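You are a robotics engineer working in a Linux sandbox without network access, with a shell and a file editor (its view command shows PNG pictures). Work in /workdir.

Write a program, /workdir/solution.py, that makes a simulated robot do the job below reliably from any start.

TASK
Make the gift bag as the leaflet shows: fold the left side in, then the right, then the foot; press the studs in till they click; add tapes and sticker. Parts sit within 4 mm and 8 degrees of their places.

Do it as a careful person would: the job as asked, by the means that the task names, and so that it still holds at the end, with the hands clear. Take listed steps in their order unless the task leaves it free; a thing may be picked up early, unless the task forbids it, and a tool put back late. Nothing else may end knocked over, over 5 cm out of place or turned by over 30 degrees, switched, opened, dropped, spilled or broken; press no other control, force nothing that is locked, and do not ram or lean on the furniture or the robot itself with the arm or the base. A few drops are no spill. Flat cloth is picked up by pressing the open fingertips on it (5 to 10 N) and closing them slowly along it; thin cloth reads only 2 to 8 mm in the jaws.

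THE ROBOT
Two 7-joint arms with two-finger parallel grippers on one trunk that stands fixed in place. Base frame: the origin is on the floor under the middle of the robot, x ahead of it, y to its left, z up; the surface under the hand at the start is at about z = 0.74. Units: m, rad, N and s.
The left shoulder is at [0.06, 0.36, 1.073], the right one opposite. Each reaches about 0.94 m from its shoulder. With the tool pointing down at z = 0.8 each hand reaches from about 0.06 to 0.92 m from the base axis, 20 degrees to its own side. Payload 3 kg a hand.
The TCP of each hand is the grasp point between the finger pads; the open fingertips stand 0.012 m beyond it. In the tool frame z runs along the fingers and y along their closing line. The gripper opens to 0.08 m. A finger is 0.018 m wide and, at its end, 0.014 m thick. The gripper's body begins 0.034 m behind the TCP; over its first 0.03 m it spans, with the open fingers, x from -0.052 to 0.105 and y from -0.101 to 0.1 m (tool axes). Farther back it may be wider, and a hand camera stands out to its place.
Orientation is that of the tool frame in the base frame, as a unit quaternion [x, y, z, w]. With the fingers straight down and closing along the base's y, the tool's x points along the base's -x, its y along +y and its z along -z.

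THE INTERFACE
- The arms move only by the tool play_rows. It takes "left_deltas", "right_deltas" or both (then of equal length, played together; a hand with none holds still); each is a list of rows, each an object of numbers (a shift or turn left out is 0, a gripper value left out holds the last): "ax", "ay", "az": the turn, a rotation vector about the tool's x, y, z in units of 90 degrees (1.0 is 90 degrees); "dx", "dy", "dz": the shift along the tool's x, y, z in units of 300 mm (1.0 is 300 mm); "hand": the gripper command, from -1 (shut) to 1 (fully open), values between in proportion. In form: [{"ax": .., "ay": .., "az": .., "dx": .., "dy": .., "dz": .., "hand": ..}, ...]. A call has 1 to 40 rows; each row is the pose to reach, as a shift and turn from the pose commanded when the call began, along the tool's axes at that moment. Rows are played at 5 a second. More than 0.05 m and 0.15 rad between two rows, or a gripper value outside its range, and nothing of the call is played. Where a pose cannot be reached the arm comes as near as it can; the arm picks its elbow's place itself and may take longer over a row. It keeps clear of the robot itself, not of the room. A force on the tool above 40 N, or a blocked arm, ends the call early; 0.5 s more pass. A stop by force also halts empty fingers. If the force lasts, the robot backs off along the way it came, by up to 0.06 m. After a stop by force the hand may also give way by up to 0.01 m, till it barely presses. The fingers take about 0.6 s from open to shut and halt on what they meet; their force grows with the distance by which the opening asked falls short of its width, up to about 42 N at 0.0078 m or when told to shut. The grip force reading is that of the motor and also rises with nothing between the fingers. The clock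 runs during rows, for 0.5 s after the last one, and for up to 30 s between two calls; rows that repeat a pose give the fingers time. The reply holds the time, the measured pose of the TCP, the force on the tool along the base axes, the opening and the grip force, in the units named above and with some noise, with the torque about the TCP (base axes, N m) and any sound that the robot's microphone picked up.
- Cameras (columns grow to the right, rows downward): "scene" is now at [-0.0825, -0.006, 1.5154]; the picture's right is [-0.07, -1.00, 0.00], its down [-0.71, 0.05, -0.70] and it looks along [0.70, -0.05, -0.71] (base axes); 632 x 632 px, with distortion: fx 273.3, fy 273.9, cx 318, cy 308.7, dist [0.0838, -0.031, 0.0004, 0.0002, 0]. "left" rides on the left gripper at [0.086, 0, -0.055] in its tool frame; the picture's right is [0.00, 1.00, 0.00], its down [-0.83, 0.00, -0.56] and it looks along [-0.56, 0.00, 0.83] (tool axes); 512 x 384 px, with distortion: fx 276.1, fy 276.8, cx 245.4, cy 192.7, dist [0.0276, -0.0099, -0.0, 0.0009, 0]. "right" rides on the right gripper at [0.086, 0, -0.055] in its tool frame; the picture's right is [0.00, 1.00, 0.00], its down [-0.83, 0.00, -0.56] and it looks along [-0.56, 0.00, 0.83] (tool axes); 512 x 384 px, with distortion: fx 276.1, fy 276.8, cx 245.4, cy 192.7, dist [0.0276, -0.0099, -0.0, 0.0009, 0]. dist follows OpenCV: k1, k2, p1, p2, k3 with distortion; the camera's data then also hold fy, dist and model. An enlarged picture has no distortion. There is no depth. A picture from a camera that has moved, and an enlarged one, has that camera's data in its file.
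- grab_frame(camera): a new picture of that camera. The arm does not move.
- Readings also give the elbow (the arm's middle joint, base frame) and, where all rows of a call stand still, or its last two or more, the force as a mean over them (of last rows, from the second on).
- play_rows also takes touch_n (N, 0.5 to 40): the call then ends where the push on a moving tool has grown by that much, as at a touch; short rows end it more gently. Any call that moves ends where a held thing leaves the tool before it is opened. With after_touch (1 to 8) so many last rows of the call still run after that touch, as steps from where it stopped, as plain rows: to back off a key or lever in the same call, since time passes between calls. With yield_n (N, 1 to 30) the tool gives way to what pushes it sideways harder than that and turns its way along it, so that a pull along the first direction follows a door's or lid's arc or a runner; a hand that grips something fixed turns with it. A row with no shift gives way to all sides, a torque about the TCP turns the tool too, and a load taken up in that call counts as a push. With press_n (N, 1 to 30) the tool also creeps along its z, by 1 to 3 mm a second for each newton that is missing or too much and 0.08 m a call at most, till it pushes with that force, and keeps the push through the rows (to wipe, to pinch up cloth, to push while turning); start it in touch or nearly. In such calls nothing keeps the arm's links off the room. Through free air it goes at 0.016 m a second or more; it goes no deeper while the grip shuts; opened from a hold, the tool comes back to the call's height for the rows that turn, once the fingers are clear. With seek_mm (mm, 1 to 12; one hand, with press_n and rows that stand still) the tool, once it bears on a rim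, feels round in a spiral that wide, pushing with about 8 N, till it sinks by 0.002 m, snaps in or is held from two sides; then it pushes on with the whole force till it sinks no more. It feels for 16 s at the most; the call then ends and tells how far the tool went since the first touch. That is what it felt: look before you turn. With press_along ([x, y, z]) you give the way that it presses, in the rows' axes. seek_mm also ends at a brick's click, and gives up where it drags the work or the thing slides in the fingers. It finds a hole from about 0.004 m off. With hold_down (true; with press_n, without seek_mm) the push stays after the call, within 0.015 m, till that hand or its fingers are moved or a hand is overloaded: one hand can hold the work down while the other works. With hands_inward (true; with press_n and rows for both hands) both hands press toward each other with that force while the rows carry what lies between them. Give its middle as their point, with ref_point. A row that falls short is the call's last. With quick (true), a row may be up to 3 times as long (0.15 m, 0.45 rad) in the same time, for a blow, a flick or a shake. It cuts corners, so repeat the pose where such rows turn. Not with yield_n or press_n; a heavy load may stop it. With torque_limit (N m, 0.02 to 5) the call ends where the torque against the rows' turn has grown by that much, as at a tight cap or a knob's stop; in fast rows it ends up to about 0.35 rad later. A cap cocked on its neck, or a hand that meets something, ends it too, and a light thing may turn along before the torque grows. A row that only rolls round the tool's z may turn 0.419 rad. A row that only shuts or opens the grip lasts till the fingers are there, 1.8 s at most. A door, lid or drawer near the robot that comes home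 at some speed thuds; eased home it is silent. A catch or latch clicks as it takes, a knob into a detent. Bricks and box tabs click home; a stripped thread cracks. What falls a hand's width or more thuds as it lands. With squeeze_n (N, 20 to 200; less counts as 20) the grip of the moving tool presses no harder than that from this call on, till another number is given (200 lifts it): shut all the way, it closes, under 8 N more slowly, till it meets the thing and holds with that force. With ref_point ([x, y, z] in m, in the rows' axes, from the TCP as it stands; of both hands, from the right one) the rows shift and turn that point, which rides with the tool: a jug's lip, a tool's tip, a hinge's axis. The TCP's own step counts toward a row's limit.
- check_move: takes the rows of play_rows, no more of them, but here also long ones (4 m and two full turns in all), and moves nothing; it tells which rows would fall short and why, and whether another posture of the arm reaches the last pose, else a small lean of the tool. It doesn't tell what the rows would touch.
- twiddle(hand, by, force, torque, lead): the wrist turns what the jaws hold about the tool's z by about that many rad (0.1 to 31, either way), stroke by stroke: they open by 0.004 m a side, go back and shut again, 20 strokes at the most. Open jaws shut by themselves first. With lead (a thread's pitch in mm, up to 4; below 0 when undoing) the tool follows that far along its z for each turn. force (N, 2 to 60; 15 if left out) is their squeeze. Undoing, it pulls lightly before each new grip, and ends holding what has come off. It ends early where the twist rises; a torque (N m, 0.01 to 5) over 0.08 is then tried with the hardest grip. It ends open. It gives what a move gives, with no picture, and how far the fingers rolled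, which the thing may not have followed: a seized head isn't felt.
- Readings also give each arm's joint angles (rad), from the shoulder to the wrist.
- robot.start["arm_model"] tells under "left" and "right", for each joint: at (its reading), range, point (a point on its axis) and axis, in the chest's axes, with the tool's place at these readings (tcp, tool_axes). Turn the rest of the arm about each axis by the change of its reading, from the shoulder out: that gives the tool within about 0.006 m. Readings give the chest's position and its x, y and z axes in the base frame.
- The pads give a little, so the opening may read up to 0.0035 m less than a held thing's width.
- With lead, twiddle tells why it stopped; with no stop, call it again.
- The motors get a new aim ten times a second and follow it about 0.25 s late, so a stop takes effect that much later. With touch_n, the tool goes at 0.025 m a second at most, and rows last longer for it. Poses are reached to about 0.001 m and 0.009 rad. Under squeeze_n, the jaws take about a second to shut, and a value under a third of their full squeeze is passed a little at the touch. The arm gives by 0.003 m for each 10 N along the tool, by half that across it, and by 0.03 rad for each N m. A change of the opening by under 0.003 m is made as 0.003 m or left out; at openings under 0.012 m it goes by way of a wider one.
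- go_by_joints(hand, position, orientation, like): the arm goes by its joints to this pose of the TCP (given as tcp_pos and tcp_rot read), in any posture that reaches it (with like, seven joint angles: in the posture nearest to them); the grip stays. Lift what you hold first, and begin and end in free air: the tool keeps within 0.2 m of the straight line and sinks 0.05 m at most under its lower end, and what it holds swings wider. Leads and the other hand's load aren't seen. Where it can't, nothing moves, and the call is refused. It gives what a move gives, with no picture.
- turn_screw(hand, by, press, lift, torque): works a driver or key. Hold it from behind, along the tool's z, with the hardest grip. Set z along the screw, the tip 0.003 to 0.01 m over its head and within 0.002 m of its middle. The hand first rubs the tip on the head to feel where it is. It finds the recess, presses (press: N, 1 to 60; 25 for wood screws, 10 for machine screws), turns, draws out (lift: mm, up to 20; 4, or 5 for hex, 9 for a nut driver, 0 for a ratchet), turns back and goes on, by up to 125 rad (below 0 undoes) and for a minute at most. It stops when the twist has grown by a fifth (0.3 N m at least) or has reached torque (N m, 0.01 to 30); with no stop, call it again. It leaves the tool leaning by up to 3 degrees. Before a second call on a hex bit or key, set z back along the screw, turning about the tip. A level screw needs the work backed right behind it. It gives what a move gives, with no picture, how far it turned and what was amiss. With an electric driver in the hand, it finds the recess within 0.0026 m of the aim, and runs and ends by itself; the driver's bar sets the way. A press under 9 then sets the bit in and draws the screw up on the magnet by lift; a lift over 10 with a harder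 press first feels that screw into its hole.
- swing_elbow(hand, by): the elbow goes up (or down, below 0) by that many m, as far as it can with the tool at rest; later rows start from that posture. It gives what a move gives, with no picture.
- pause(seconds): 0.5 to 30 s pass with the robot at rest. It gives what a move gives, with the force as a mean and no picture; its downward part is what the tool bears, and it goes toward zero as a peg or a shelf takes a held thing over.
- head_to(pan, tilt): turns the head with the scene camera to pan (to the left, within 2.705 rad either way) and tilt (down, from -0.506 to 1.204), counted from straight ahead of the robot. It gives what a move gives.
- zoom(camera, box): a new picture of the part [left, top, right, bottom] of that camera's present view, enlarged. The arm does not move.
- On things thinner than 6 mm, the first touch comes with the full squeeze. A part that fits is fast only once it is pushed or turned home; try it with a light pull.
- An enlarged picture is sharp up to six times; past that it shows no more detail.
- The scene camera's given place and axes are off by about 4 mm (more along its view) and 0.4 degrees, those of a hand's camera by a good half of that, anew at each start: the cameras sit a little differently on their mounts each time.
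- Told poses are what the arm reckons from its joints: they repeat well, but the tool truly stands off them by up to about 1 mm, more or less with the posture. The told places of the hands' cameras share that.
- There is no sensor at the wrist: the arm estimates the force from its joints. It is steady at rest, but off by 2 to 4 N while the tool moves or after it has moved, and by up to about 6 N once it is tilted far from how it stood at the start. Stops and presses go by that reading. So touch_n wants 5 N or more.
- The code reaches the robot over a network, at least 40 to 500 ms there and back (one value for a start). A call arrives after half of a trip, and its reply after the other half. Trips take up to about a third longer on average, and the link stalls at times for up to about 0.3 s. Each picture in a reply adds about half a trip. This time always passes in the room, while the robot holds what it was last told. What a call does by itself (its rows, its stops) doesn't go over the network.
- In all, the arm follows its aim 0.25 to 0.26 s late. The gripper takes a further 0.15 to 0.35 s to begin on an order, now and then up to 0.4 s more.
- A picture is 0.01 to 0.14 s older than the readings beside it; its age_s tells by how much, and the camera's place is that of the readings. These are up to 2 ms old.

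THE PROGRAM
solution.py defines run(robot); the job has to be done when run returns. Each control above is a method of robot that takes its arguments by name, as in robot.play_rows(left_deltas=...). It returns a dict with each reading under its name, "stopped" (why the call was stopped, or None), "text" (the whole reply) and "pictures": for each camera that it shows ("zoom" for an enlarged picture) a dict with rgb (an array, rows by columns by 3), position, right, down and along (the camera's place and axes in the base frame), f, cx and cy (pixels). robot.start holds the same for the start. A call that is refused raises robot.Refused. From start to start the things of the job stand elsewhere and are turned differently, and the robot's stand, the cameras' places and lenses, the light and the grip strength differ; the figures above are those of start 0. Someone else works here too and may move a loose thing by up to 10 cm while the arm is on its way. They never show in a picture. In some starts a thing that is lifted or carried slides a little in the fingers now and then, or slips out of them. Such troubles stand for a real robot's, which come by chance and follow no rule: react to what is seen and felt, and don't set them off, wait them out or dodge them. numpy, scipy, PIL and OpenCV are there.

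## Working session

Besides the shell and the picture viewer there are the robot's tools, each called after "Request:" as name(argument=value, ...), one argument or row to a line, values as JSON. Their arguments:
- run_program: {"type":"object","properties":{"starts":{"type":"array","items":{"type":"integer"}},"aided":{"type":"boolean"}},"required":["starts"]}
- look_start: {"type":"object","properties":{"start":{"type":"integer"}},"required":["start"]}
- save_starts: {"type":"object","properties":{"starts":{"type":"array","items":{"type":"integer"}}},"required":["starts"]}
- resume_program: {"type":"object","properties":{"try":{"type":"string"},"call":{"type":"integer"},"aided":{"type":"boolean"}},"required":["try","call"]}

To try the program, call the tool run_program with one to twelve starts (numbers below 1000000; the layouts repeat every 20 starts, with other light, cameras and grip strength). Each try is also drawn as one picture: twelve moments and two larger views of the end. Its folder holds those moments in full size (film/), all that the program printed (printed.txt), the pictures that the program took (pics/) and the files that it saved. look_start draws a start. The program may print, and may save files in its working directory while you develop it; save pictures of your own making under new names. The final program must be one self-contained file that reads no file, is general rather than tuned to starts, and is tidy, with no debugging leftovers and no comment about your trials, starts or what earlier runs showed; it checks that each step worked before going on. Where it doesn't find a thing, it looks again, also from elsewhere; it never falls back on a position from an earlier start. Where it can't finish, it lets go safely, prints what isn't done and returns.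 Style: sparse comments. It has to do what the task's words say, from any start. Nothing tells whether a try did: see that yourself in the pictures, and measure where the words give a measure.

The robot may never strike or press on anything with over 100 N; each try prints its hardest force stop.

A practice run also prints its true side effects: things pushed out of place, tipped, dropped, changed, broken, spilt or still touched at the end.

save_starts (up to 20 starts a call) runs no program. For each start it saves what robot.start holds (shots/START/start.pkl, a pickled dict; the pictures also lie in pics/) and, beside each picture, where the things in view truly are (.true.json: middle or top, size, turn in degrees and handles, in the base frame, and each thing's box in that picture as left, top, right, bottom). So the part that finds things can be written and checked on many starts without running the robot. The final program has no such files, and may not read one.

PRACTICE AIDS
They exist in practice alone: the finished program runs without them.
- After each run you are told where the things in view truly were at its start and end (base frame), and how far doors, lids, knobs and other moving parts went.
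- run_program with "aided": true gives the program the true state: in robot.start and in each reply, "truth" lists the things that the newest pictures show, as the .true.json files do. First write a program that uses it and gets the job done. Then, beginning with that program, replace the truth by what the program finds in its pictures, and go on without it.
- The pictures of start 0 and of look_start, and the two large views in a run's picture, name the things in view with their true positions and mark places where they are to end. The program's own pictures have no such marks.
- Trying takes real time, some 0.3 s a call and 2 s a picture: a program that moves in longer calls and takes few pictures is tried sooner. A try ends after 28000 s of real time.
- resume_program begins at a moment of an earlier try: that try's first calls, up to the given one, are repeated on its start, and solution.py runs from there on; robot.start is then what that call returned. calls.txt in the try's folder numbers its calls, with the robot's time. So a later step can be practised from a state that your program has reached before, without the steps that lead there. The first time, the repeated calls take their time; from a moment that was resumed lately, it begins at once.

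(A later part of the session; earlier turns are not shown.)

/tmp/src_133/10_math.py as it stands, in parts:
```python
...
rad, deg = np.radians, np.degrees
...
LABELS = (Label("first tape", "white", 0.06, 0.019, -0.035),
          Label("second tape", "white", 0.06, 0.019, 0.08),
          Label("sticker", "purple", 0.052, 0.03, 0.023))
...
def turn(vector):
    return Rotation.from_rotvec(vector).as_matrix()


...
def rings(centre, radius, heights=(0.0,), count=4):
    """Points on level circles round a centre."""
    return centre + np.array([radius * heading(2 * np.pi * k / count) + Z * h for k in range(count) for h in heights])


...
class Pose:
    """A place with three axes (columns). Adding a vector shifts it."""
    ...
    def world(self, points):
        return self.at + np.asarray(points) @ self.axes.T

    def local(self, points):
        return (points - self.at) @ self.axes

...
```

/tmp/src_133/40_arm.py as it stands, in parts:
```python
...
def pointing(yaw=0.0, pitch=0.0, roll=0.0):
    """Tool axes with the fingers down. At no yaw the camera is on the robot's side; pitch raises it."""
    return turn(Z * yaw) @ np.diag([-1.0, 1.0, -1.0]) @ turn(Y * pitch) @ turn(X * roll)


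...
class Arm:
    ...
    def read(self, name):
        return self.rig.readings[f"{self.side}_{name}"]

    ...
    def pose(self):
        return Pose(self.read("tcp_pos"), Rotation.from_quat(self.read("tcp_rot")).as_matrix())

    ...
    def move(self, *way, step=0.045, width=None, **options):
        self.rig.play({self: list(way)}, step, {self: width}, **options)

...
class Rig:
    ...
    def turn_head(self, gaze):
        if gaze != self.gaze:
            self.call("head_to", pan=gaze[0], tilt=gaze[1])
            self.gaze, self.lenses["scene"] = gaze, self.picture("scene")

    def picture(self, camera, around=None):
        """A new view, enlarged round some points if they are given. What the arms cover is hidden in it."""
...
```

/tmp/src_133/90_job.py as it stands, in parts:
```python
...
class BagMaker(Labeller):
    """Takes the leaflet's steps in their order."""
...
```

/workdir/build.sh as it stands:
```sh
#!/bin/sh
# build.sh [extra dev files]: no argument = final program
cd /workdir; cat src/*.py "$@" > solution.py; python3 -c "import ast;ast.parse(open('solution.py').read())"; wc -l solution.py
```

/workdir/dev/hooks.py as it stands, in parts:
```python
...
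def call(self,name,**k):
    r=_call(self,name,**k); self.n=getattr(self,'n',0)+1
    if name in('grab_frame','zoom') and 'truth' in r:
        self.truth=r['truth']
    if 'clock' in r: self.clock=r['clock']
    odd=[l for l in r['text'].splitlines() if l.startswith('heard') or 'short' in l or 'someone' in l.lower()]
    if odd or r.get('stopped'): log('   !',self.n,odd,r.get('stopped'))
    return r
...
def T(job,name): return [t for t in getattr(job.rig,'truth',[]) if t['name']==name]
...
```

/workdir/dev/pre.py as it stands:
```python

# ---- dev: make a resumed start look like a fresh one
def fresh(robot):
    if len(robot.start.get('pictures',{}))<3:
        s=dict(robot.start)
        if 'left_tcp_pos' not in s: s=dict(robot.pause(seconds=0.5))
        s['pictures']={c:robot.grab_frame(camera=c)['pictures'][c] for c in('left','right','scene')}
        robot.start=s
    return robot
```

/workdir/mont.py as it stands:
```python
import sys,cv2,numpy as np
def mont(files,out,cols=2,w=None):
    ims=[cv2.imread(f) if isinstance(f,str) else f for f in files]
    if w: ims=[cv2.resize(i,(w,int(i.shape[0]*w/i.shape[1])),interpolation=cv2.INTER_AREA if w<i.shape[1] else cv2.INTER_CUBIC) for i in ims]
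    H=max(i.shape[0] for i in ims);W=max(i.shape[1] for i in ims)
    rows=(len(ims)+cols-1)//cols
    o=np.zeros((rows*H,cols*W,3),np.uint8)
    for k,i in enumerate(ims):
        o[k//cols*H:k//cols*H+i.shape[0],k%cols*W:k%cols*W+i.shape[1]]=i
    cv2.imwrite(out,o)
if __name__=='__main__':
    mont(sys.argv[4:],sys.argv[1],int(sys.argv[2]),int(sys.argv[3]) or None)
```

View /workdir/runs/134_start201/film.png

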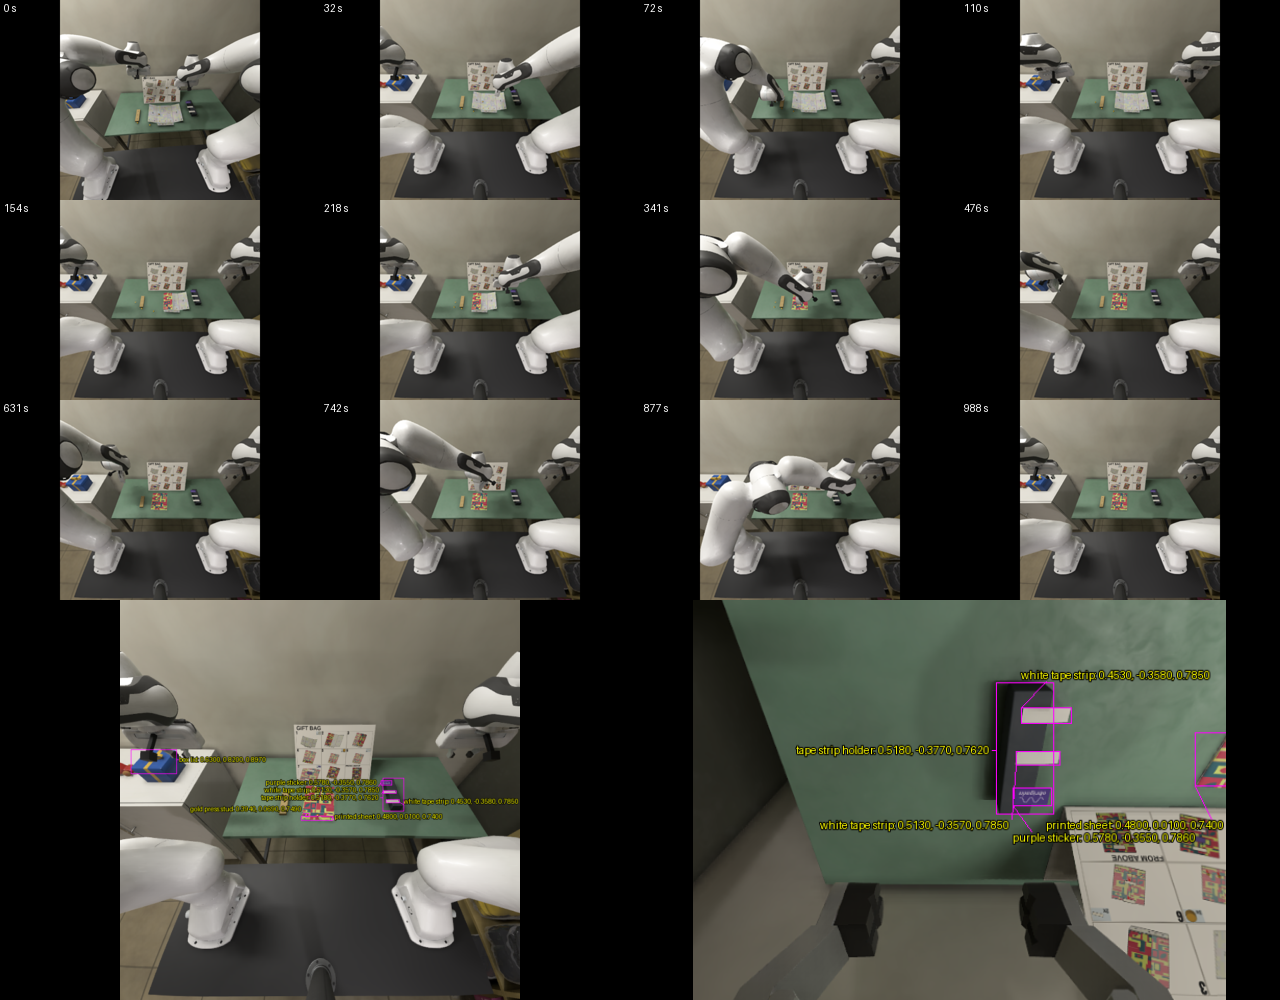

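```bash
cd /workdir; ls runs/134_start201/pics | grep png | tr '\n' ' '; echo; ls runs/134_start209/pics | grep png | tr '\n' ' '; echo; grep -vE "play_rows" runs/134_start209/calls.txt | tail -42 | tr '\n' ';'
```

```text
000_left.png 000_right.png 000_scene.png 007_scene.png 008_zoom.png 009_zoom.png 010_zoom.png 013_left.png 015_left.png 018_left.png 026_right.png 030_right.png 035_right.png 041_zoom.png 042_zoom.png 045_zoom.png 048_zoom.png 050_left.png 064_zoom.png 072_right.png 085_zoom.png 093_right.png 094_left.png 102_left.png 126_zoom.png 127_zoom.png 128_zoom.png 133_zoom.png 135_zoom.png 137_left.png 149_zoom.png 150_zoom.png 157_right.png 172_zoom.png 173_zoom.png 181_left.png 182_right.png 190_right.png 214_zoom.png 215_zoom.png 216_zoom.png 227_right.png 228_left.png 236_left.png 263_zoom.png 265_left.png 268_left.png 270_zoom.png 272_zoom.png 274_left.png 277_zoom.png 278_zoom.png 281_zoom.png 283_zoom.png 285_left.png 291_left.png 302_zoom.png 304_zoom.png 306_left.png 313_left.png 317_left.png 326_zoom.png 327_zoom.png 329_left.png 331_left.png 333_left.png 336_left.png 339_left.png 341_left.png 343_left.png 345_left.png 348_left.png 350_left.png 352_left.png 354_left.png 356_left.png 359_left.png 361_zoom.png 363_zoom.png 365_zoom.png 368_zoom.png 369_zoom.png 370_zoom.png 371_zoom.png 373_left.png 376_left.png 378_left.png 380_left.png 382_left.png 384_left.png 386_left.png 389_left.png 391_left.png 393_left.png 395_left.png 397_left.png 399_left.png 402_left.png 404_zoom.png 406_zoom.png 408_zoom.png 411_zoom.png 412_zoom.png 413_zoom.png 414_zoom.png 416_left.png 418_left.png 421_left.png 423_left.png 425_left.png 427_left.png 429_left.png 431_left.png 433_left.png 436_left.png 438_left.png 440_left.png 442_left.png 445_left.png 447_zoom.png 449_zoom.png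 451_zoom.png 456_zoom.png 457_zoom.png 458_zoom.png 459_zoom.png 461_left.png 463_left.png 465_left.png 467_left.png 470_left.png 473_left.png 475_left.png 477_left.png 479_left.png 481_left.png 484_left.png 486_left.png 488_left.png 491_left.png 493_zoom.png 495_zoom.png 497_zoom.png 500_zoom.png 501_zoom.png 502_zoom.png 503_zoom.png 505_left.png 507_left.png 509_left.png 511_left.png 514_left.png 517_left.png 519_left.png 521_left.png 523_left.png 525_left.png 527_left.png 529_left.png 531_left.png 534_left.png 536_zoom.png 538_zoom.png 540_zoom.png 543_zoom.png 544_zoom.png 545_zoom.png 546_zoom.png 548_left.png 550_left.png 552_left.png 554_left.png 557_left.png 560_left.png 562_left.png 564_left.png 566_left.png 568_left.png 570_left.png 572_left.png 574_left.png 576_left.png 579_zoom.png 581_zoom.png 583_zoom.png 
000_left.png 000_right.png 000_scene.png 007_scene.png 008_zoom.png 009_zoom.png 010_zoom.png 013_left.png 015_left.png 018_left.png 026_right.png 031_right.png 035_right.png 044_zoom.png 045_zoom.png 048_zoom.png 051_zoom.png 053_left.png 066_zoom.png 067_zoom.png 070_zoom.png 072_zoom.png 075_left.png 088_zoom.png 094_right.png 095_left.png 104_left.png 127_zoom.png 128_zoom.png 131_left.png 146_zoom.png 151_left.png 152_right.png 160_right.png 184_zoom.png 185_zoom.png 193_right.png 194_left.png 203_left.png 227_zoom.png 230_left.png 232_left.png 240_zoom.png 243_zoom.png 247_right.png 256_right.png 269_zoom.png 271_zoom.png 273_left.png 280_left.png 284_left.png 291_zoom.png 294_zoom.png 296_left.png 303_left.png 308_left.png 318_zoom.png 322_right.png 334_right.png 339_zoom.png 345_right.png 347_zoom.png 349_zoom.png 351_zoom.png 355_zoom.png 360_right.png 370_zoom.png 373_right.png 386_right.png 390_zoom.png 395_right.png 397_zoom.png 399_zoom.png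 403_zoom.png 408_right.png 417_zoom.png 421_right.png 435_right.png 440_zoom.png 446_right.png 448_zoom.png 451_zoom.png 456_right.png 
206 310.5 s zoom;209 314.5 s zoom;213 319.5 s grab_frame;221 330.9 s grab_frame;233 348.7 s zoom;235 352.0 s zoom;237 355.5 s grab_frame;243 365.7 s grab_frame;247 371.3 s grab_frame;254 382.1 s zoom;256 385.5 s zoom;258 388.9 s grab_frame;265 401.0 s grab_frame;269 406.6 s grab_frame;278 426.0 s go_by_joints;279 426.1 s zoom;282 430.8 s grab_frame;294 449.9 s grab_frame;298 458.1 s zoom;304 468.2 s grab_frame;306 471.7 s zoom;308 473.2 s zoom;310 474.5 s zoom;313 478.0 s zoom;318 490.8 s grab_frame;327 511.6 s zoom;330 516.5 s grab_frame;342 536.0 s grab_frame;346 542.9 s zoom;351 551.4 s grab_frame;353 554.9 s zoom;355 556.0 s zoom;358 559.5 s zoom;363 571.4 s grab_frame;371 590.1 s zoom;375 596.3 s grab_frame;389 617.2 s grab_frame;393 624.0 s zoom;399 633.0 s grab_frame;401 636.3 s zoom;404 639.9 s zoom;409 651.8 s grab_frame;
```

```bash
cd /workdir; P=runs/134_start201/pics; python3 mont.py /tmp/a.png 4 400 $P/270_zoom.png $P/272_zoom.png $P/274_left.png $P/277_zoom.png $P/278_zoom.png $P/329_left.png $P/359_left.png $P/361_zoom.png $P/363_zoom.png $P/365_zoom.png $P/368_zoom.png $P/369_zoom.png; P=runs/134_start209/pics; python3 mont.py /tmp/b.png 4 400 $P/322_right.png $P/334_right.png $P/339_zoom.png $P/345_right.png $P/347_zoom.png $P/349_zoom.png $P/351_zoom.png $P/355_zoom.png $P/360_right.png $P/390_zoom.png $P/397_zoom.png $P/403_zoom.png
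```

```text
(no output)
```

View /tmp/a.png

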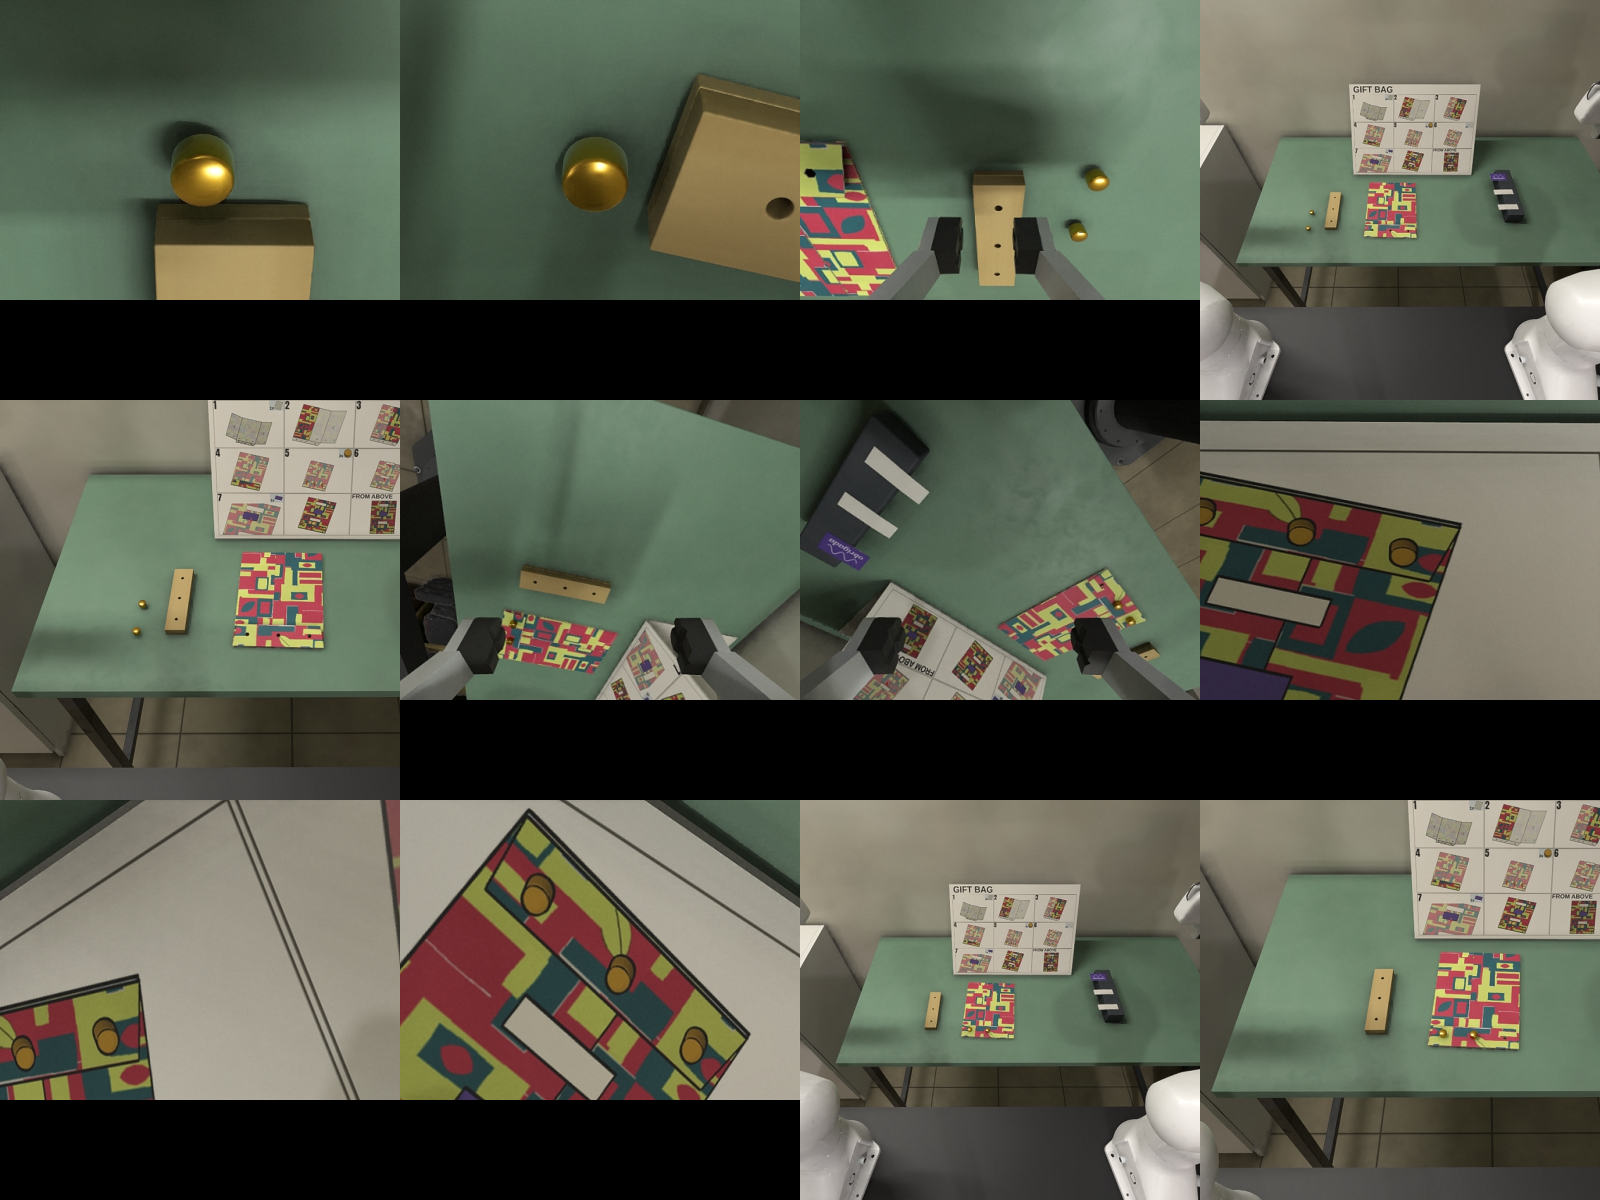

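View /tmp/b.png

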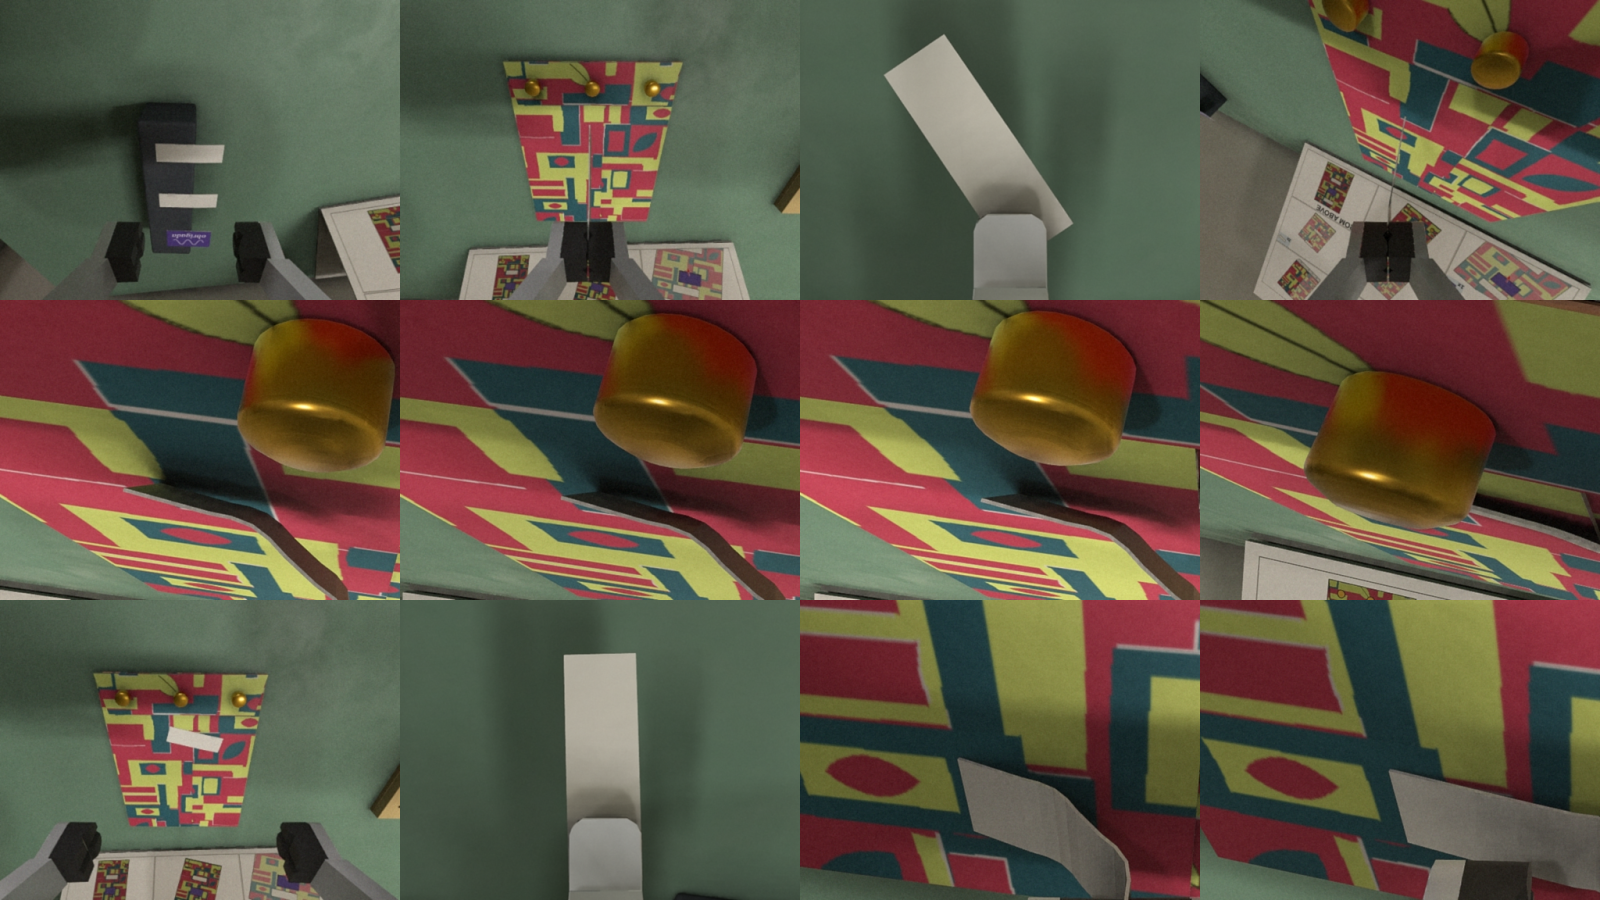

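```bash
cd /workdir; grep -H "hanging x" runs/1[0-3]*/log.txt | awk '{s=$(NF-2); if (s<0) s=-s; print s, $0}' | sort -rn | head -14 | sed -E 's/ +/ /g'; grep -h "hanging x" runs/1[0-3]*/log.txt | wc -l; sed -n '282,318p' runs/134_start209/calls.txt | tr '\n' ';'; cat resume.py; cat dev/stat.py
```

```text
7.7 runs/106_start80/log.txt: 380 732 hanging x -5.6 p 16.1 skew 7.7 free 20
6.9 runs/106_start80/log.txt: 334 636 hanging x -14.7 p 4.1 skew -6.9 free 40
2.6 runs/132_start179/log.txt: 408 680 hanging x 1.4 p 2.2 skew 2.6 free 40
2.6 runs/126_start170/log.txt: 269 490 hanging x -0.4 p 2.2 skew 2.6 free 40
2.6 runs/126_start165/log.txt: 245 421 hanging x -2.8 p 1.6 skew 2.6 free 40
2.6 runs/124_start158/log.txt: 301 504 hanging x -0.7 p 2.5 skew 2.6 free 40
2.6 runs/116_start100/log.txt: 444 723 hanging x -1.0 p 3.7 skew 2.6 free 40
2.6 runs/111_start118/log.txt: 230 434 hanging x -0.7 p 1.6 skew 2.6 free 40
2.6 runs/108_start98/log.txt: 262 427 hanging x 2.0 p 2.5 skew 2.6 free 40
2.6 runs/108_start91/log.txt: 245 486 hanging x -2.5 p 2.5 skew 2.6 free 40
2 runs/132_start191/log.txt: 428 572 hanging x -0.6 p 4.3 skew -2.0 free 35
1.7 runs/132_start191/log.txt: 318 411 hanging x -2.1 p 1.9 skew 1.7 free 40
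1.7 runs/132_start181/log.txt: 422 626 hanging x -0.9 p 2.5 skew 1.7 free 40
1.7 runs/128_start183/log.txt: 345 690 hanging x 0.6 p 2.8 skew 1.7 free 40
235
282 430.8 s grab_frame;283 432.4 s play_rows;284 434.0 s play_rows;285 435.2 s play_rows;286 437.7 s play_rows;287 440.1 s play_rows;288 441.5 s play_rows;289 442.4 s play_rows;290 445.8 s play_rows;291 447.3 s play_rows;292 448.9 s play_rows;293 449.8 s play_rows;294 449.9 s grab_frame;295 452.6 s play_rows;296 453.9 s play_rows;297 457.9 s play_rows;298 458.1 s zoom;299 461.8 s play_rows;300 462.8 s play_rows;301 465.3 s play_rows;302 467.2 s play_rows;303 468.1 s play_rows;304 468.2 s grab_frame;305 471.6 s play_rows;306 471.7 s zoom;307 473.1 s play_rows;308 473.2 s zoom;309 474.3 s play_rows;310 474.5 s zoom;311 476.6 s play_rows;312 477.8 s play_rows;313 478.0 s zoom;314 481.3 s play_rows;315 485.1 s play_rows;316 488.3 s play_rows;317 490.6 s play_rows;318 490.8 s grab_frame;# resume.py TRY 'step name' [extra files]: builds a dev solution that goes on from that step; prints the call to resume at
import sys,glob,os
d=glob.glob('/workdir/runs/%s*'%sys.argv[1])[0]
st=[s for s in map(eval,open(d+'/states.txt')) if sys.argv[2] in s['step']][0]
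open('/tmp/res.py','w').write(open('/workdir/dev/pre.py').read()+'''
ST=%r
def restore(robot):
    j=BagMaker(fresh(robot)); A=np.array
    j.rig.mounts={k:A(v) for k,v in ST['mounts'].items()}; j.rig.tints={k:A(v) for k,v in ST['tints'].items()}; j.rig.gaze=ST['gaze']; j.rig.n=ST['call']+3
    j.sheet=Sheet(ST['sheet']); j.table=A(ST['table']); j.table_z=ST['table_z']; j.filled=ST['filled']; j.studs=[A(s) for s in ST['studs']]
    j.fixtures={k:Box(Pose(a,b),A(c),A(d)) for k,(a,b,c,d) in ST['fixtures'].items()}; j.carrying={getattr(j,k) for k in ST['carrying']}
    for a,p in zip(j.rig.arms,ST['aims']): a.aim=Pose(*p)
    j.laid=list(LABELS[:sum('smoothing' in s[0] for s in list(j.steps())[:[s[0] for s in j.steps()].index(ST['step'].replace('taking','laying'))+1])])
    S=list(j.steps()); S=S[[s[0] for s in S].index(ST['step'].replace('taking','laying')):]; j.steps=lambda:S
    return j
def run(robot): print(restore(robot).make())
'''%st)
os.system('/workdir/build.sh dev/hooks.py /tmp/res.py '+' '.join(sys.argv[3:])); print(os.path.basename(d),st['call'])
def one(j,label,tag):
    j.rig.picture('right'); t=T(j,'printed sheet')
    if not t: return tag+' no sheet'
    t=t[0]; s=j.sheet.moved(np.array(t['centre']),rad(t['yaw']))
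    q=min(T(j,'white tape strip')+T(j,'purple sticker'),key=lambda q:apart(np.array(q['centre']),s.at(0,label[4])))
    return '%s b%s %s %d/%d |'%(tag,(j.sheet.local(s.centre)[:2]*1e3).round().astype(int),(s.local(np.array(q['centre']))*1e3-(0,label[4]*1e3,0)).round().astype(int),q['yaw']-t['yaw'],q['tilt'])
_lg=BagMaker.let_go; _mv=Arm.move
def lg(s,l):
    out=[]
    def mv(a,*w,**k):
        out.append(one(s,l,'%.0fN'%a.load)); _mv(a,*w,**k)
    Arm.move=mv
    try: _lg(s,l)
    finally: Arm.move=_mv
    log('ST',*out,one(s,l,'up'))
BagMaker.let_go=lg
def st(j,place):
    j.rig.picture(j.picker.side); t=T(j,'printed sheet'); q=T(j,'gold press stud')
    if not t or not q: return '?'
    q=min(q,key=lambda q:apart(np.array(q['centre']),j.sheet.at(*place))); s=j.sheet.moved(np.array(t[0]['centre']),rad(t[0]['yaw']))
    return '%s/%d %.0fN'%((s.local(np.array(q['centre']))*1e3-np.r_[place,0]*1e3).round().astype(int),q['tilt'],j.picker.load)
_ss=StudSetter.stand_in_socket; _rs=Tidier.release_stud
def ss(s,place):
    def rs(s,*a):
        o=st(s,place); _rs(s,*a); log('IN',o,'->',st(s,place))
    Tidier.release_stud=rs
    try: _ss(s,place)
    finally: Tidier.release_stud=_rs
StudSetter.stand_in_socket=ss
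```

```bash
cd /workdir; for t in 121 126 128 132 133; do for d in runs/${t}_*; do if ! tail -1 $d/printed.txt | grep -q "is made"; then echo "== $d"; cut -c1-110 $d/printed.txt | uniq -c; fi; done; done; cat runs/12[168]_*/printed.txt runs/13[234]_*/printed.txt | sed -E 's/^[^:]*: //' | cut -c1-70 | sort | uniq -c | sort -rn | head -30
```

```text
== runs/121_start151
      1 setting stud 1: the stud has gone
      6 setting stud 3: no loose stud is to be seen
      1 Not done: setting stud 3; laying the first tape; smoothing the first tape; laying the second tape; smoothing t
== runs/121_start153
      6 smoothing the second tape: the second tape isn't on the bag
      1 Not done: smoothing the second tape; laying the sticker; smoothing the sticker; leaving the bag well on the ta
== runs/126_start164
      1 folding the left side: stopped in row 10 (left hand): the held thing left the tool; the commanded pose is now 
      2 folding the right side: the flap springs back
      1 setting stud 1: stopped in row 8 (left hand): the held thing left the tool; the commanded pose is now the meas
      6 setting stud 3: no loose stud is to be seen
      1 Not done: setting stud 3; laying the first tape; smoothing the first tape; laying the second tape; smoothing t
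== runs/132_start192
      1 folding the left side: the stud has gone
      1 setting stud 2: stopped in row 11 (left hand): the held thing left the tool; the commanded pose is now the mea
      6 setting stud 3: no loose stud is to be seen
      1 Not done: setting stud 3; laying the first tape; smoothing the first tape; laying the second tape; smoothing t
== runs/132_start195
      6 folding the foot: a hand doesn't get to its place
      1 Not done: folding the foot; setting stud 1; setting stud 2; setting stud 3; laying the first tape; smoothing t
== runs/133_start177
      1 setting stud 3: a hand doesn't get to its place
      1 setting stud 3: the stud has gone
      4 setting stud 3: no loose stud is to be seen
      1 Not done: setting stud 3; laying the first tape; smoothing the first tape; laying the second tape; smoothing t
== runs/133_start195
      1 setting stud 1: stopped in row 13 (left hand): the held thing left the tool; the commanded pose is now the mea
      1 setting stud 2: stopped in row 19 (left hand): the held thing left the tool; the commanded pose is now the mea
      5 setting stud 2: no loose stud is to be seen
      1 Not done: setting stud 2; setting stud 3; laying the first tape; smoothing the first tape; laying the second t
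     55 The gift bag is made.
     27 no loose stud is to be seen
     11 the stud has gone
      9 the stud isn't to be seen there
      7 a hand doesn't get to its place
      6 the second tape isn't on the bag
      5 setting stud 3; laying the first tape; smoothing the first tape; layin
      3 the stud doesn't click
      2 the flap springs back
      2 the fingers missed the stud
      2 stopped in row 4 (left hand): the held thing left the tool; the comman
      2 stopped in row 2 (right hand): the arm was blocked (arm near the robot
      2 stopped in row 19 (left hand): the held thing left the tool; the comma
      2 stopped in row 1 (left hand): the force on the tool passed its limit a
      2 go_by_joints was refused: it found no way there; nothing moved
      1 the stud doesn't stand in its socket
      1 the first tape lies 15 mm and 14 degrees off
      1 stopped in row 8 (left hand): the held thing left the tool; the comman
      1 stopped in row 7 (left hand): the held thing left the tool; the comman
      1 stopped in row 14 (right hand): the arm was blocked (arm near the robo
      1 stopped in row 13 (left hand): the held thing left the tool; the comma
      1 stopped in row 11 (left hand): the held thing left the tool; the comma
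      1 stopped in row 10 (right hand): the arm was blocked (forearm on someth
      1 stopped in row 10 (left hand): the held thing left the tool; the comma
      1 stopped in row 1 (right hand): the force on the tool passed its limit 
      1 smoothing the second tape; laying the sticker; smoothing the sticker; 
      1 setting stud 2; setting stud 3; laying the first tape; smoothing the f
      1 folding the foot; setting stud 1; setting stud 2; setting stud 3; layi
      1 a pose is out of reach
```

```bash
cd /workdir; cat dev/pre.py; grep -n "" runs/134_start201/calls.txt | sed -n '236,256p' | tr '\n' ';'; ls dev; cat ed.py
```

```text
# ---- dev: make a resumed start look like a fresh one
def fresh(robot):
    if len(robot.start.get('pictures',{}))<3:
        s=dict(robot.start)
        if 'left_tcp_pos' not in s: s=dict(robot.pause(seconds=0.5))
        s['pictures']={c:robot.grab_frame(camera=c)['pictures'][c] for c in('left','right','scene')}
        robot.start=s
    return robot
236:236 351.9 s play_rows;237:237 352.1 s grab_frame;238:238 353.9 s play_rows;239:239 357.0 s play_rows;240:240 357.1 s zoom;241:241 358.7 s zoom;242:242 361.6 s play_rows;243:243 361.7 s zoom;244:244 364.8 s play_rows;245:245 365.0 s zoom;246:246 368.2 s play_rows;247:247 368.4 s grab_frame;248:248 369.5 s play_rows;249:249 371.4 s play_rows;250:250 372.6 s play_rows;251:251 373.8 s play_rows;252:252 377.9 s play_rows;253:253 378.1 s grab_frame;254:254 380.1 s play_rows;255:255 381.8 s play_rows;256:256 382.6 s play_rows;allt.py
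base.py
bench.py
close.py
crease.py
cycles.py
deep.py
drop.py
drop2.py
drop3.py
drop4.py
e1.py
e10.py
e11.py
e12.py
e13.py
e14.py
e15.py
e16.py
e2.py
e3.py
e4.py
e5.py
e6.py
e7.py
e8.py
e9.py
el.py
elbow.py
hang.py
hangs.py
hooks.py
laytest.py
nudge.py
pf.py
pre.py
put2.py
putcyc.py
seat.py
seek.py
stat.py
trace.py
trace2.py
verb.py
where.py
def sub(f,a,b,n=1):
    f='/workdir/src/'+f if '/' not in f else f
    s=open(f).read(); assert a in s,(f,a); assert n==0 or s.count(a)==1,('many',a); open(f,'w').write(s.replace(a,b))
def cut(f,a,b,new):
    f='/workdir/src/'+f if '/' not in f else f
    s=open(f).read(); i=s.index(a); j=len(s) if b is None else s.index(b,i); open(f,'w').write(s[:i]+new+s[j:])
```

```bash
cd /workdir; cat dev/where.py; sed -n '226,241p' runs/134_start201/calls.txt | tr '\n' ';'; cp solution.py /tmp/final_134.py
```

```text
def run(robot):
    robot=fresh(robot); j=BagMaker(robot); arm=j.left
    print(np.round(arm.pose.at*1e3,1),arm.width)
    for k in range(4):
        for c in('left','scene','right'):
            j.rig.picture(c); print(k,c,[(t['centre'],t['tilt']) for t in T(j,'gold press stud')])
        if k==0: arm.move(arm.aim+Z*0.1,width=0.08)
        else: robot.pause(seconds=5)
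226 331.4 s play_rows;227 331.5 s zoom;228 337.4 s play_rows;229 337.5 s grab_frame;230 341.5 s play_rows;231 341.6 s grab_frame;232 345.2 s play_rows;233 345.4 s zoom;234 348.5 s play_rows;235 348.6 s zoom;236 351.9 s play_rows;237 352.1 s grab_frame;238 353.9 s play_rows;239 357.0 s play_rows;240 357.1 s zoom;241 358.7 s zoom;
```

```bash
cd /workdir; cat > /tmp/w.py <<'E'
def run(robot):
    robot=fresh(robot); j=BagMaker(robot); arm=j.left
    def see(tag,cams=('left','scene')):
        for c in cams:
            j.rig.picture(c); print(tag,c,[(t['centre'],t['tilt']) for t in T(j,'gold press stud')])
    see('a')
    arm.move(arm.aim+Z*0.12,width=0.08); see('b',('left',))
    arm.move(Pose((0.33,0.2,1.0),pointing(0,-0.3)),width=0.08); see('c',('left',))
    arm.move(arm.rest); j.rig.turn_head((0.3,1.15)); see('d',('scene',))
E
./build.sh dev/hooks.py dev/pre.py /tmp/w.py
```

```text
1935 solution.py
```

Request:
resume_program(
  try="134_start201",
  call=237,
  aided=true,
)

```text
start 201: the program ran to its end; ended at 361 s after 13 calls; force stops 0; side effects: none; picture: runs/135_start201/film.png
truly, at the start (base frame, m): printed sheet middle [0.478, -0.086, 0.74], turned -92.0 degrees; white tape strip middle [0.453, -0.358, 0.785], turned -90.0 degrees; white tape strip middle [0.513, -0.357, 0.785], turned -90.0 degrees; purple sticker middle [0.578, -0.355, 0.786], turned -90.0 degrees; gold press stud middle [0.383, 0.183, 0.747], turned -115.0 degrees; gold press stud middle [0.465, -0.026, 0.748], turned 18.0 degrees; gold press stud middle [0.351, 0.065, 0.747], turned -162.0 degrees; printed sheet right flap middle [0.475, -0.21, 0.756], turned to 19.7 degrees (shut 180.0, open 0.0); tape strip holder middle [0.518,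 -0.377, 0.762], turned -90.0 degrees; leaflet middle [0.723, -0.071, 0.873], turned -90.0 degrees; printed sheet left flap middle [0.484, 0.037, 0.756], turned to 19.7 degrees (shut 180.0, open 0.0); printed sheet foot flap middle [0.35, -0.082, 0.751], turned to 32.0 degrees (shut 180.0, open 0.0); stud holder middle [0.468, 0.19, 0.748], turned -90.0 degrees
truly, at the end (base frame, m): printed sheet middle [0.481, 0.004, 0.74], turned -92.0 degrees; white tape strip middle [0.453, -0.358, 0.785], turned -90.0 degrees; white tape strip middle [0.513, -0.357, 0.785], turned -90.0 degrees; purple sticker middle [0.578, -0.355, 0.786], turned -90.0 degrees; gold press stud middle [0.459, 0.259, 0.747], turned 70.0 degrees; gold press stud middle [0.4, 0.259, 0.747], turned -162.0 degrees; tape strip holder middle [0.518, -0.377, 0.762], turned -90.0 degrees
truly, parts that move: printed sheet right flap turns from 180 (shut) to 0 (open) degrees: 19.7 at the start, 19.7 to 180.3 on the way, 180.1 at the end; printed sheet left flap turns from 180 (shut) to 0 (open) degrees: 19.7 at the start, 19.2 to 180.3 on the way, 179.8 at the end; printed sheet foot flap turns from 180 (shut) to 0 (open) degrees: 32 at the start, 32 to 180.3 on the way, 166.9 at the end
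a left [([0.459, 0.259, 0.747], 0), ([0.4, 0.259, 0.747], 0)]
a scene [([0.459, 0.259, 0.747], 0), ([0.4, 0.259, 0.747], 0)]
b left [([0.459, 0.259, 0.747], 0), ([0.4, 0.259, 0.747], 0)]
c left [([0.459, 0.259, 0.747], 0), ([0.4, 0.259, 0.747], 0)]
d scene [([0.459, 0.259, 0.747], 0), ([0.4, 0.259, 0.747], 0)]
```

```bash
cd /workdir; sed -n '276,296p' runs/134_start209/calls.txt | tr '\n' ';'; cat > /tmp/w.py <<'E'
def run(robot):
    robot=fresh(robot); j=BagMaker(robot); arm=j.right
    print(arm.pose.at,arm.width,arm.read('finger_force'),arm.read('contact_force'))
    def see(tag):
        j.rig.picture('right'); j.rig.picture('scene',rings(arm.pose.at,0.06))
        t=min(T(j,'white tape strip'),key=lambda t:np.linalg.norm(np.array(t['centre'])-arm.pose.at))
        print(tag,(arm.pose.local(np.array(t['centre']))*1e3).round(1),t['yaw'],t['tilt'],arm.width)
    see('a')
E
./build.sh dev/hooks.py dev/pre.py /tmp/w.py
```

```text
276 419.6 s play_rows;277 420.5 s play_rows;278 426.0 s go_by_joints;279 426.1 s zoom;280 429.2 s play_rows;281 430.6 s play_rows;282 430.8 s grab_frame;283 432.4 s play_rows;284 434.0 s play_rows;285 435.2 s play_rows;286 437.7 s play_rows;287 440.1 s play_rows;288 441.5 s play_rows;289 442.4 s play_rows;290 445.8 s play_rows;291 447.3 s play_rows;292 448.9 s play_rows;293 449.8 s play_rows;294 449.9 s grab_frame;295 452.6 s play_rows;296 453.9 s play_rows;1934 solution.py
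```

Request:
resume_program(
  try="134_start209",
  call=290,
  aided=true,
)

```text
start 209: the program ran to its end; ended at 447 s after 5 calls; force stops 0; side effects: seam tape is still touched; picture: runs/136_start209/film.png
truly, at the start (base frame, m): printed sheet middle [0.415, -0.027, 0.74], turned -89.0 degrees; white tape strip middle [0.445, -0.32, 0.785], turned -104.0 degrees; white tape strip middle [0.504, -0.334, 0.785], turned -104.0 degrees; purple sticker middle [0.567, -0.348, 0.786], turned -104.0 degrees; gold press stud middle [0.459, -0.019, 0.748], turned -160.0 degrees; gold press stud middle [0.46, 0.029, 0.748], turned -147.0 degrees; stud holder middle [0.418, 0.29, 0.748], turned -90.0 degrees; printed sheet left flap middle [0.414, 0.096, 0.756], turned to 19.7 degrees (shut 180.0, open 0.0); leaflet middle [0.678, 0.041, 0.873], turned -86.0 degrees; printed sheet right flap middle [0.419, -0.151, 0.756], turned to 19.7 degrees (shut 180.0, open 0.0); tape strip holder middle [0.504, -0.355, 0.762], turned -104.0 degrees; printed sheet foot flap middle [0.287, -0.03, 0.751], turned to 32.0 degrees (shut 180.0, open 0.0)
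truly, at the end (base frame, m): printed sheet middle [0.414, 0.027, 0.74], turned -90.0 degrees; white tape strip middle [0.443, -0.32, 0.833], turned -137.0 degrees; white tape strip middle [0.504, -0.334, 0.785], turned -104.0 degrees; purple sticker middle [0.567, -0.348, 0.786], turned -104.0 degrees; tape strip holder middle [0.504, -0.355, 0.762], turned -104.0 degrees; printed sheet right flap middle [0.415, -0.007, 0.744], turned to 179.7 degrees (shut 180.0, open 0.0); printed sheet foot flap middle [0.324, 0.028, 0.745], turned to 179.6 degrees (shut 180.0, open 0.0); printed sheet left flap middle [0.416, 0.061, 0.742], turned to 179.6 degrees (shut 180.0, open 0.0); stud holder middle [0.418, 0.29, 0.748], turned -90.0 degrees; leaflet middle [0.678, 0.041, 0.873], turned -86.0 degrees
truly, parts that move: printed sheet left flap turns from 180 (shut) to 0 (open) degrees: 19.7 at the start, 19.7 to 180.3 on the way, 179.6 at the end; printed sheet right flap turns from 180 (shut) to 0 (open) degrees: 19.7 at the start, 19.7 to 180.3 on the way, 179.7 at the end; printed sheet foot flap turns from 180 (shut) to 0 (open) degrees: 32 at the start, 32 to 180.3 on the way, 179.6 at the end
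[ 0.4 -0.3  0.9] 0.0008 0.0 [0.5, -1.0, -2.4]
a [ 2.5  5.5 26.9] -132.0 65 0.0008
```

```bash
cd /workdir; cat > /tmp/w.py <<'E'
def run(robot):
    robot=fresh(robot); j=BagMaker(robot); arm=j.right
    L=LABELS[0]
    def see(tag,pic=True):
        j.rig.picture('right',rings(arm.pose.world(Z*0.025),0.03))
        t=min(T(j,'white tape strip'),key=lambda t:np.linalg.norm(np.array(t['centre'])-arm.pose.at))
        print(tag,(arm.pose.local(np.array(t['centre']))*1e3).round(1),t['centre'],t['yaw'],t['tilt'],arm.width,arm.read('finger_force'),arm.read('contact_force'))
    see('a')
    ax=turn(Z*rad(-104)); a=arm.aim
    for s in ((0,0,0.004),(0,0,0.008),(0.0025,0,0.014),(0.005,0,0.02),(0.0075,0,0.032),(0.01,0,0.045)):
        arm.move(a+ax@s,step=0.005,width=0.0); see(s)
E
./build.sh dev/hooks.py dev/pre.py /tmp/w.py
```

```text
1937 solution.py
```

Request:
resume_program(
  try="134_start209",
  call=289,
  aided=true,
)

```text
start 209: the program ran to its end; ended at 451 s after 16 calls; force stops 0; side effects: seam tape is still touched; picture: runs/137_start209/film.png
truly, at the start (base frame, m): printed sheet middle [0.415, -0.027, 0.74], turned -89.0 degrees; white tape strip middle [0.445, -0.32, 0.785], turned -104.0 degrees; white tape strip middle [0.504, -0.334, 0.785], turned -104.0 degrees; purple sticker middle [0.567, -0.348, 0.786], turned -104.0 degrees; gold press stud middle [0.459, -0.019, 0.748], turned -160.0 degrees; gold press stud middle [0.46, 0.029, 0.748], turned -147.0 degrees; stud holder middle [0.418, 0.29, 0.748], turned -90.0 degrees; printed sheet left flap middle [0.414, 0.096, 0.756], turned to 19.7 degrees (shut 180.0, open 0.0); leaflet middle [0.678, 0.041, 0.873], turned -86.0 degrees; printed sheet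 right flap middle [0.419, -0.151, 0.756], turned to 19.7 degrees (shut 180.0, open 0.0); tape strip holder middle [0.504, -0.355, 0.762], turned -104.0 degrees; printed sheet foot flap middle [0.287, -0.03, 0.751], turned to 32.0 degrees (shut 180.0, open 0.0)
truly, at the end (base frame, m): printed sheet middle [0.414, 0.027, 0.74], turned -90.0 degrees; white tape strip middle [0.443, -0.323, 0.82], turned -119.0 degrees; white tape strip middle [0.504, -0.334, 0.785], turned -104.0 degrees; tape strip holder middle [0.504, -0.355, 0.762], turned -104.0 degrees; printed sheet right flap middle [0.415, -0.007, 0.744], turned to 179.7 degrees (shut 180.0, open 0.0); printed sheet foot flap middle [0.324, 0.028, 0.745], turned to 179.6 degrees (shut 180.0, open 0.0); printed sheet left flap middle [0.416, 0.061, 0.742], turned to 179.6 degrees (shut 180.0, open 0.0); stud holder middle [0.418, 0.29, 0.748], turned -90.0 degrees; leaflet middle [0.678, 0.041, 0.873], turned -86.0 degrees
truly, parts that move: printed sheet left flap turns from 180 (shut) to 0 (open) degrees: 19.7 at the start, 19.7 to 180.3 on the way, 179.6 at the end; printed sheet right flap turns from 180 (shut) to 0 (open) degrees: 19.7 at the start, 19.7 to 180.3 on the way, 179.7 at the end; printed sheet foot flap turns from 180 (shut) to 0 (open) degrees: 32 at the start, 32 to 180.3 on the way, 179.6 at the end
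a [  0.2 -14.5  19.2] [0.444, -0.323, 0.793] -104.0 0 0.0008 0.1 [1.6, -0.1, -0.9]
(0, 0, 0.004) [ -1.  -13.1  20.4] [0.445, -0.323, 0.795] -103.0 13 0.0008 0.1 [1.0, 0.2, -2.0]
(0, 0, 0.008) [ -0.9 -11.8  22.3] [0.445, -0.323, 0.797] -103.0 22 0.0008 0.2 [1.0, -0.1, -2.0]
(0.0025, 0, 0.014) [-0.7 -9.  23. ] [0.445, -0.324, 0.8] -103.0 29 0.0008 0.0 [1.3, -0.2, -1.2]
(0.005, 0, 0.02) [-0.2 -5.6 24.4] [0.444, -0.325, 0.803] -103.0 36 0.0008 0.1 [0.9, 0.4, -1.3]
(0.0075, 0, 0.032) [-0.2  1.9 26.5] [0.445, -0.323, 0.809] -107.0 55 0.0008 0.0 [1.0, 0.3, -1.0]
(0.01, 0, 0.045) [ 1.   3.1 26.8] [0.443, -0.324, 0.821] -118.0 58 0.0008 0.1 [0.7, 1.6, -2.6]
```

```bash
cd /workdir; for t in 121 126 128 132 133; do echo $t $(grep -h "peel w" runs/${t}_*/log.txt | awk '{print $NF}' | sort | uniq -c | tr '\n' ';'); done; grep -H -A4 "peel w 0.000[1-9]\|peel w 0.00[1-9]" runs/13[23]_*/log.txt | grep -E "peel|hanging" | sed -E 's/ +/ /g' | head -20
```

```text
121 26 0.0000; 4 0.0001; 1 0.0002; 1 0.0003;
126 26 0.0000; 5 0.0002; 2 0.0003;
128 12 0.0000; 4 0.0002; 1 0.0003;
132 18 0.0000; 2 0.0002; 3 0.0003; 2 0.0004; 3 0.0005; 1 0.0006;
133 17 0.0000; 2 0.0002; 2 0.0003; 3 0.0004; 2 0.0005; 3 0.0006;
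runs/132_start143/log.txt: 449 664 peel w 0.0003
runs/132_start143/log.txt- 458 678 hanging x -1.0 p 4.9 skew 0.9 free 40
runs/132_start143/log.txt: 500 749 peel w 0.0006
runs/132_start143/log.txt- 507 761 hanging x 0.0 p 4.0 skew 0.0 free 35
runs/132_start179/log.txt: 502 841 peel w 0.0005
runs/132_start179/log.txt- 509 852 hanging x 2.3 p 3.1 skew 1.0 free 35
runs/132_start181/log.txt: 366 538 peel w 0.0002
runs/132_start181/log.txt- 374 550 hanging x -1.0 p 1.9 skew 0.9 free 40
runs/132_start181/log.txt: 414 615 peel w 0.0002
runs/132_start181/log.txt- 422 626 hanging x -0.9 p 2.5 skew 1.7 free 40
runs/132_start181/log.txt: 465 695 peel w 0.0005
runs/132_start181/log.txt- 473 705 hanging x -0.3 p 2.5 skew 0.0 free 35
runs/132_start186/log.txt: 438 789 peel w 0.0005
runs/132_start186/log.txt- 446 804 hanging x -0.1 p 5.2 skew 1.0 free 35
runs/132_start188/log.txt: 536 784 peel w 0.0003
runs/132_start188/log.txt- 544 795 hanging x 1.5 p 3.4 skew 0.0 free 35
runs/132_start189/log.txt: 424 627 peel w 0.0004
runs/132_start189/log.txt- 433 640 hanging x -0.3 p 4.0 skew 0.0 free 35
runs/132_start191/log.txt: 420 562 peel w 0.0004
runs/132_start191/log.txt- 428 572 hanging x -0.6 p 4.3 skew -2.0 free 35
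```

```bash
cd /workdir; cat > /tmp/w.py <<'E'
def run(robot):
    robot=fresh(robot); j=BagMaker(robot); arm=j.right
    def see(tag,r=None):
        print(tag,arm.width,arm.read('finger_force'),arm.read('contact_force'),j.rig.readings.get('clock'),[l for l in j.rig.readings['text'].splitlines() if not l.startswith(('left','right','chest','head','clock'))][:3])
    see('start')
    arm.move(arm.aim,width=0.0,squeeze_n=200); see('200 again')
    j.rig.call('pause',seconds=2); see('pause')
    arm.move(arm.aim,arm.aim,arm.aim,arm.aim,arm.aim,width=0.0,squeeze_n=60); see('60')
    arm.move(arm.aim,width=0.0,squeeze_n=20); see('20')
    arm.move(arm.aim,width=0.0004,squeeze_n=200); see('0.4mm')
    arm.move(arm.aim,width=0.0); see('0')
    j.rig.picture('right'); print([(t['centre'],t['yaw'],t['tilt']) for t in T(j,'white tape strip')])
E
./build.sh dev/hooks.py dev/pre.py /tmp/w.py
```

```text
1938 solution.py
```

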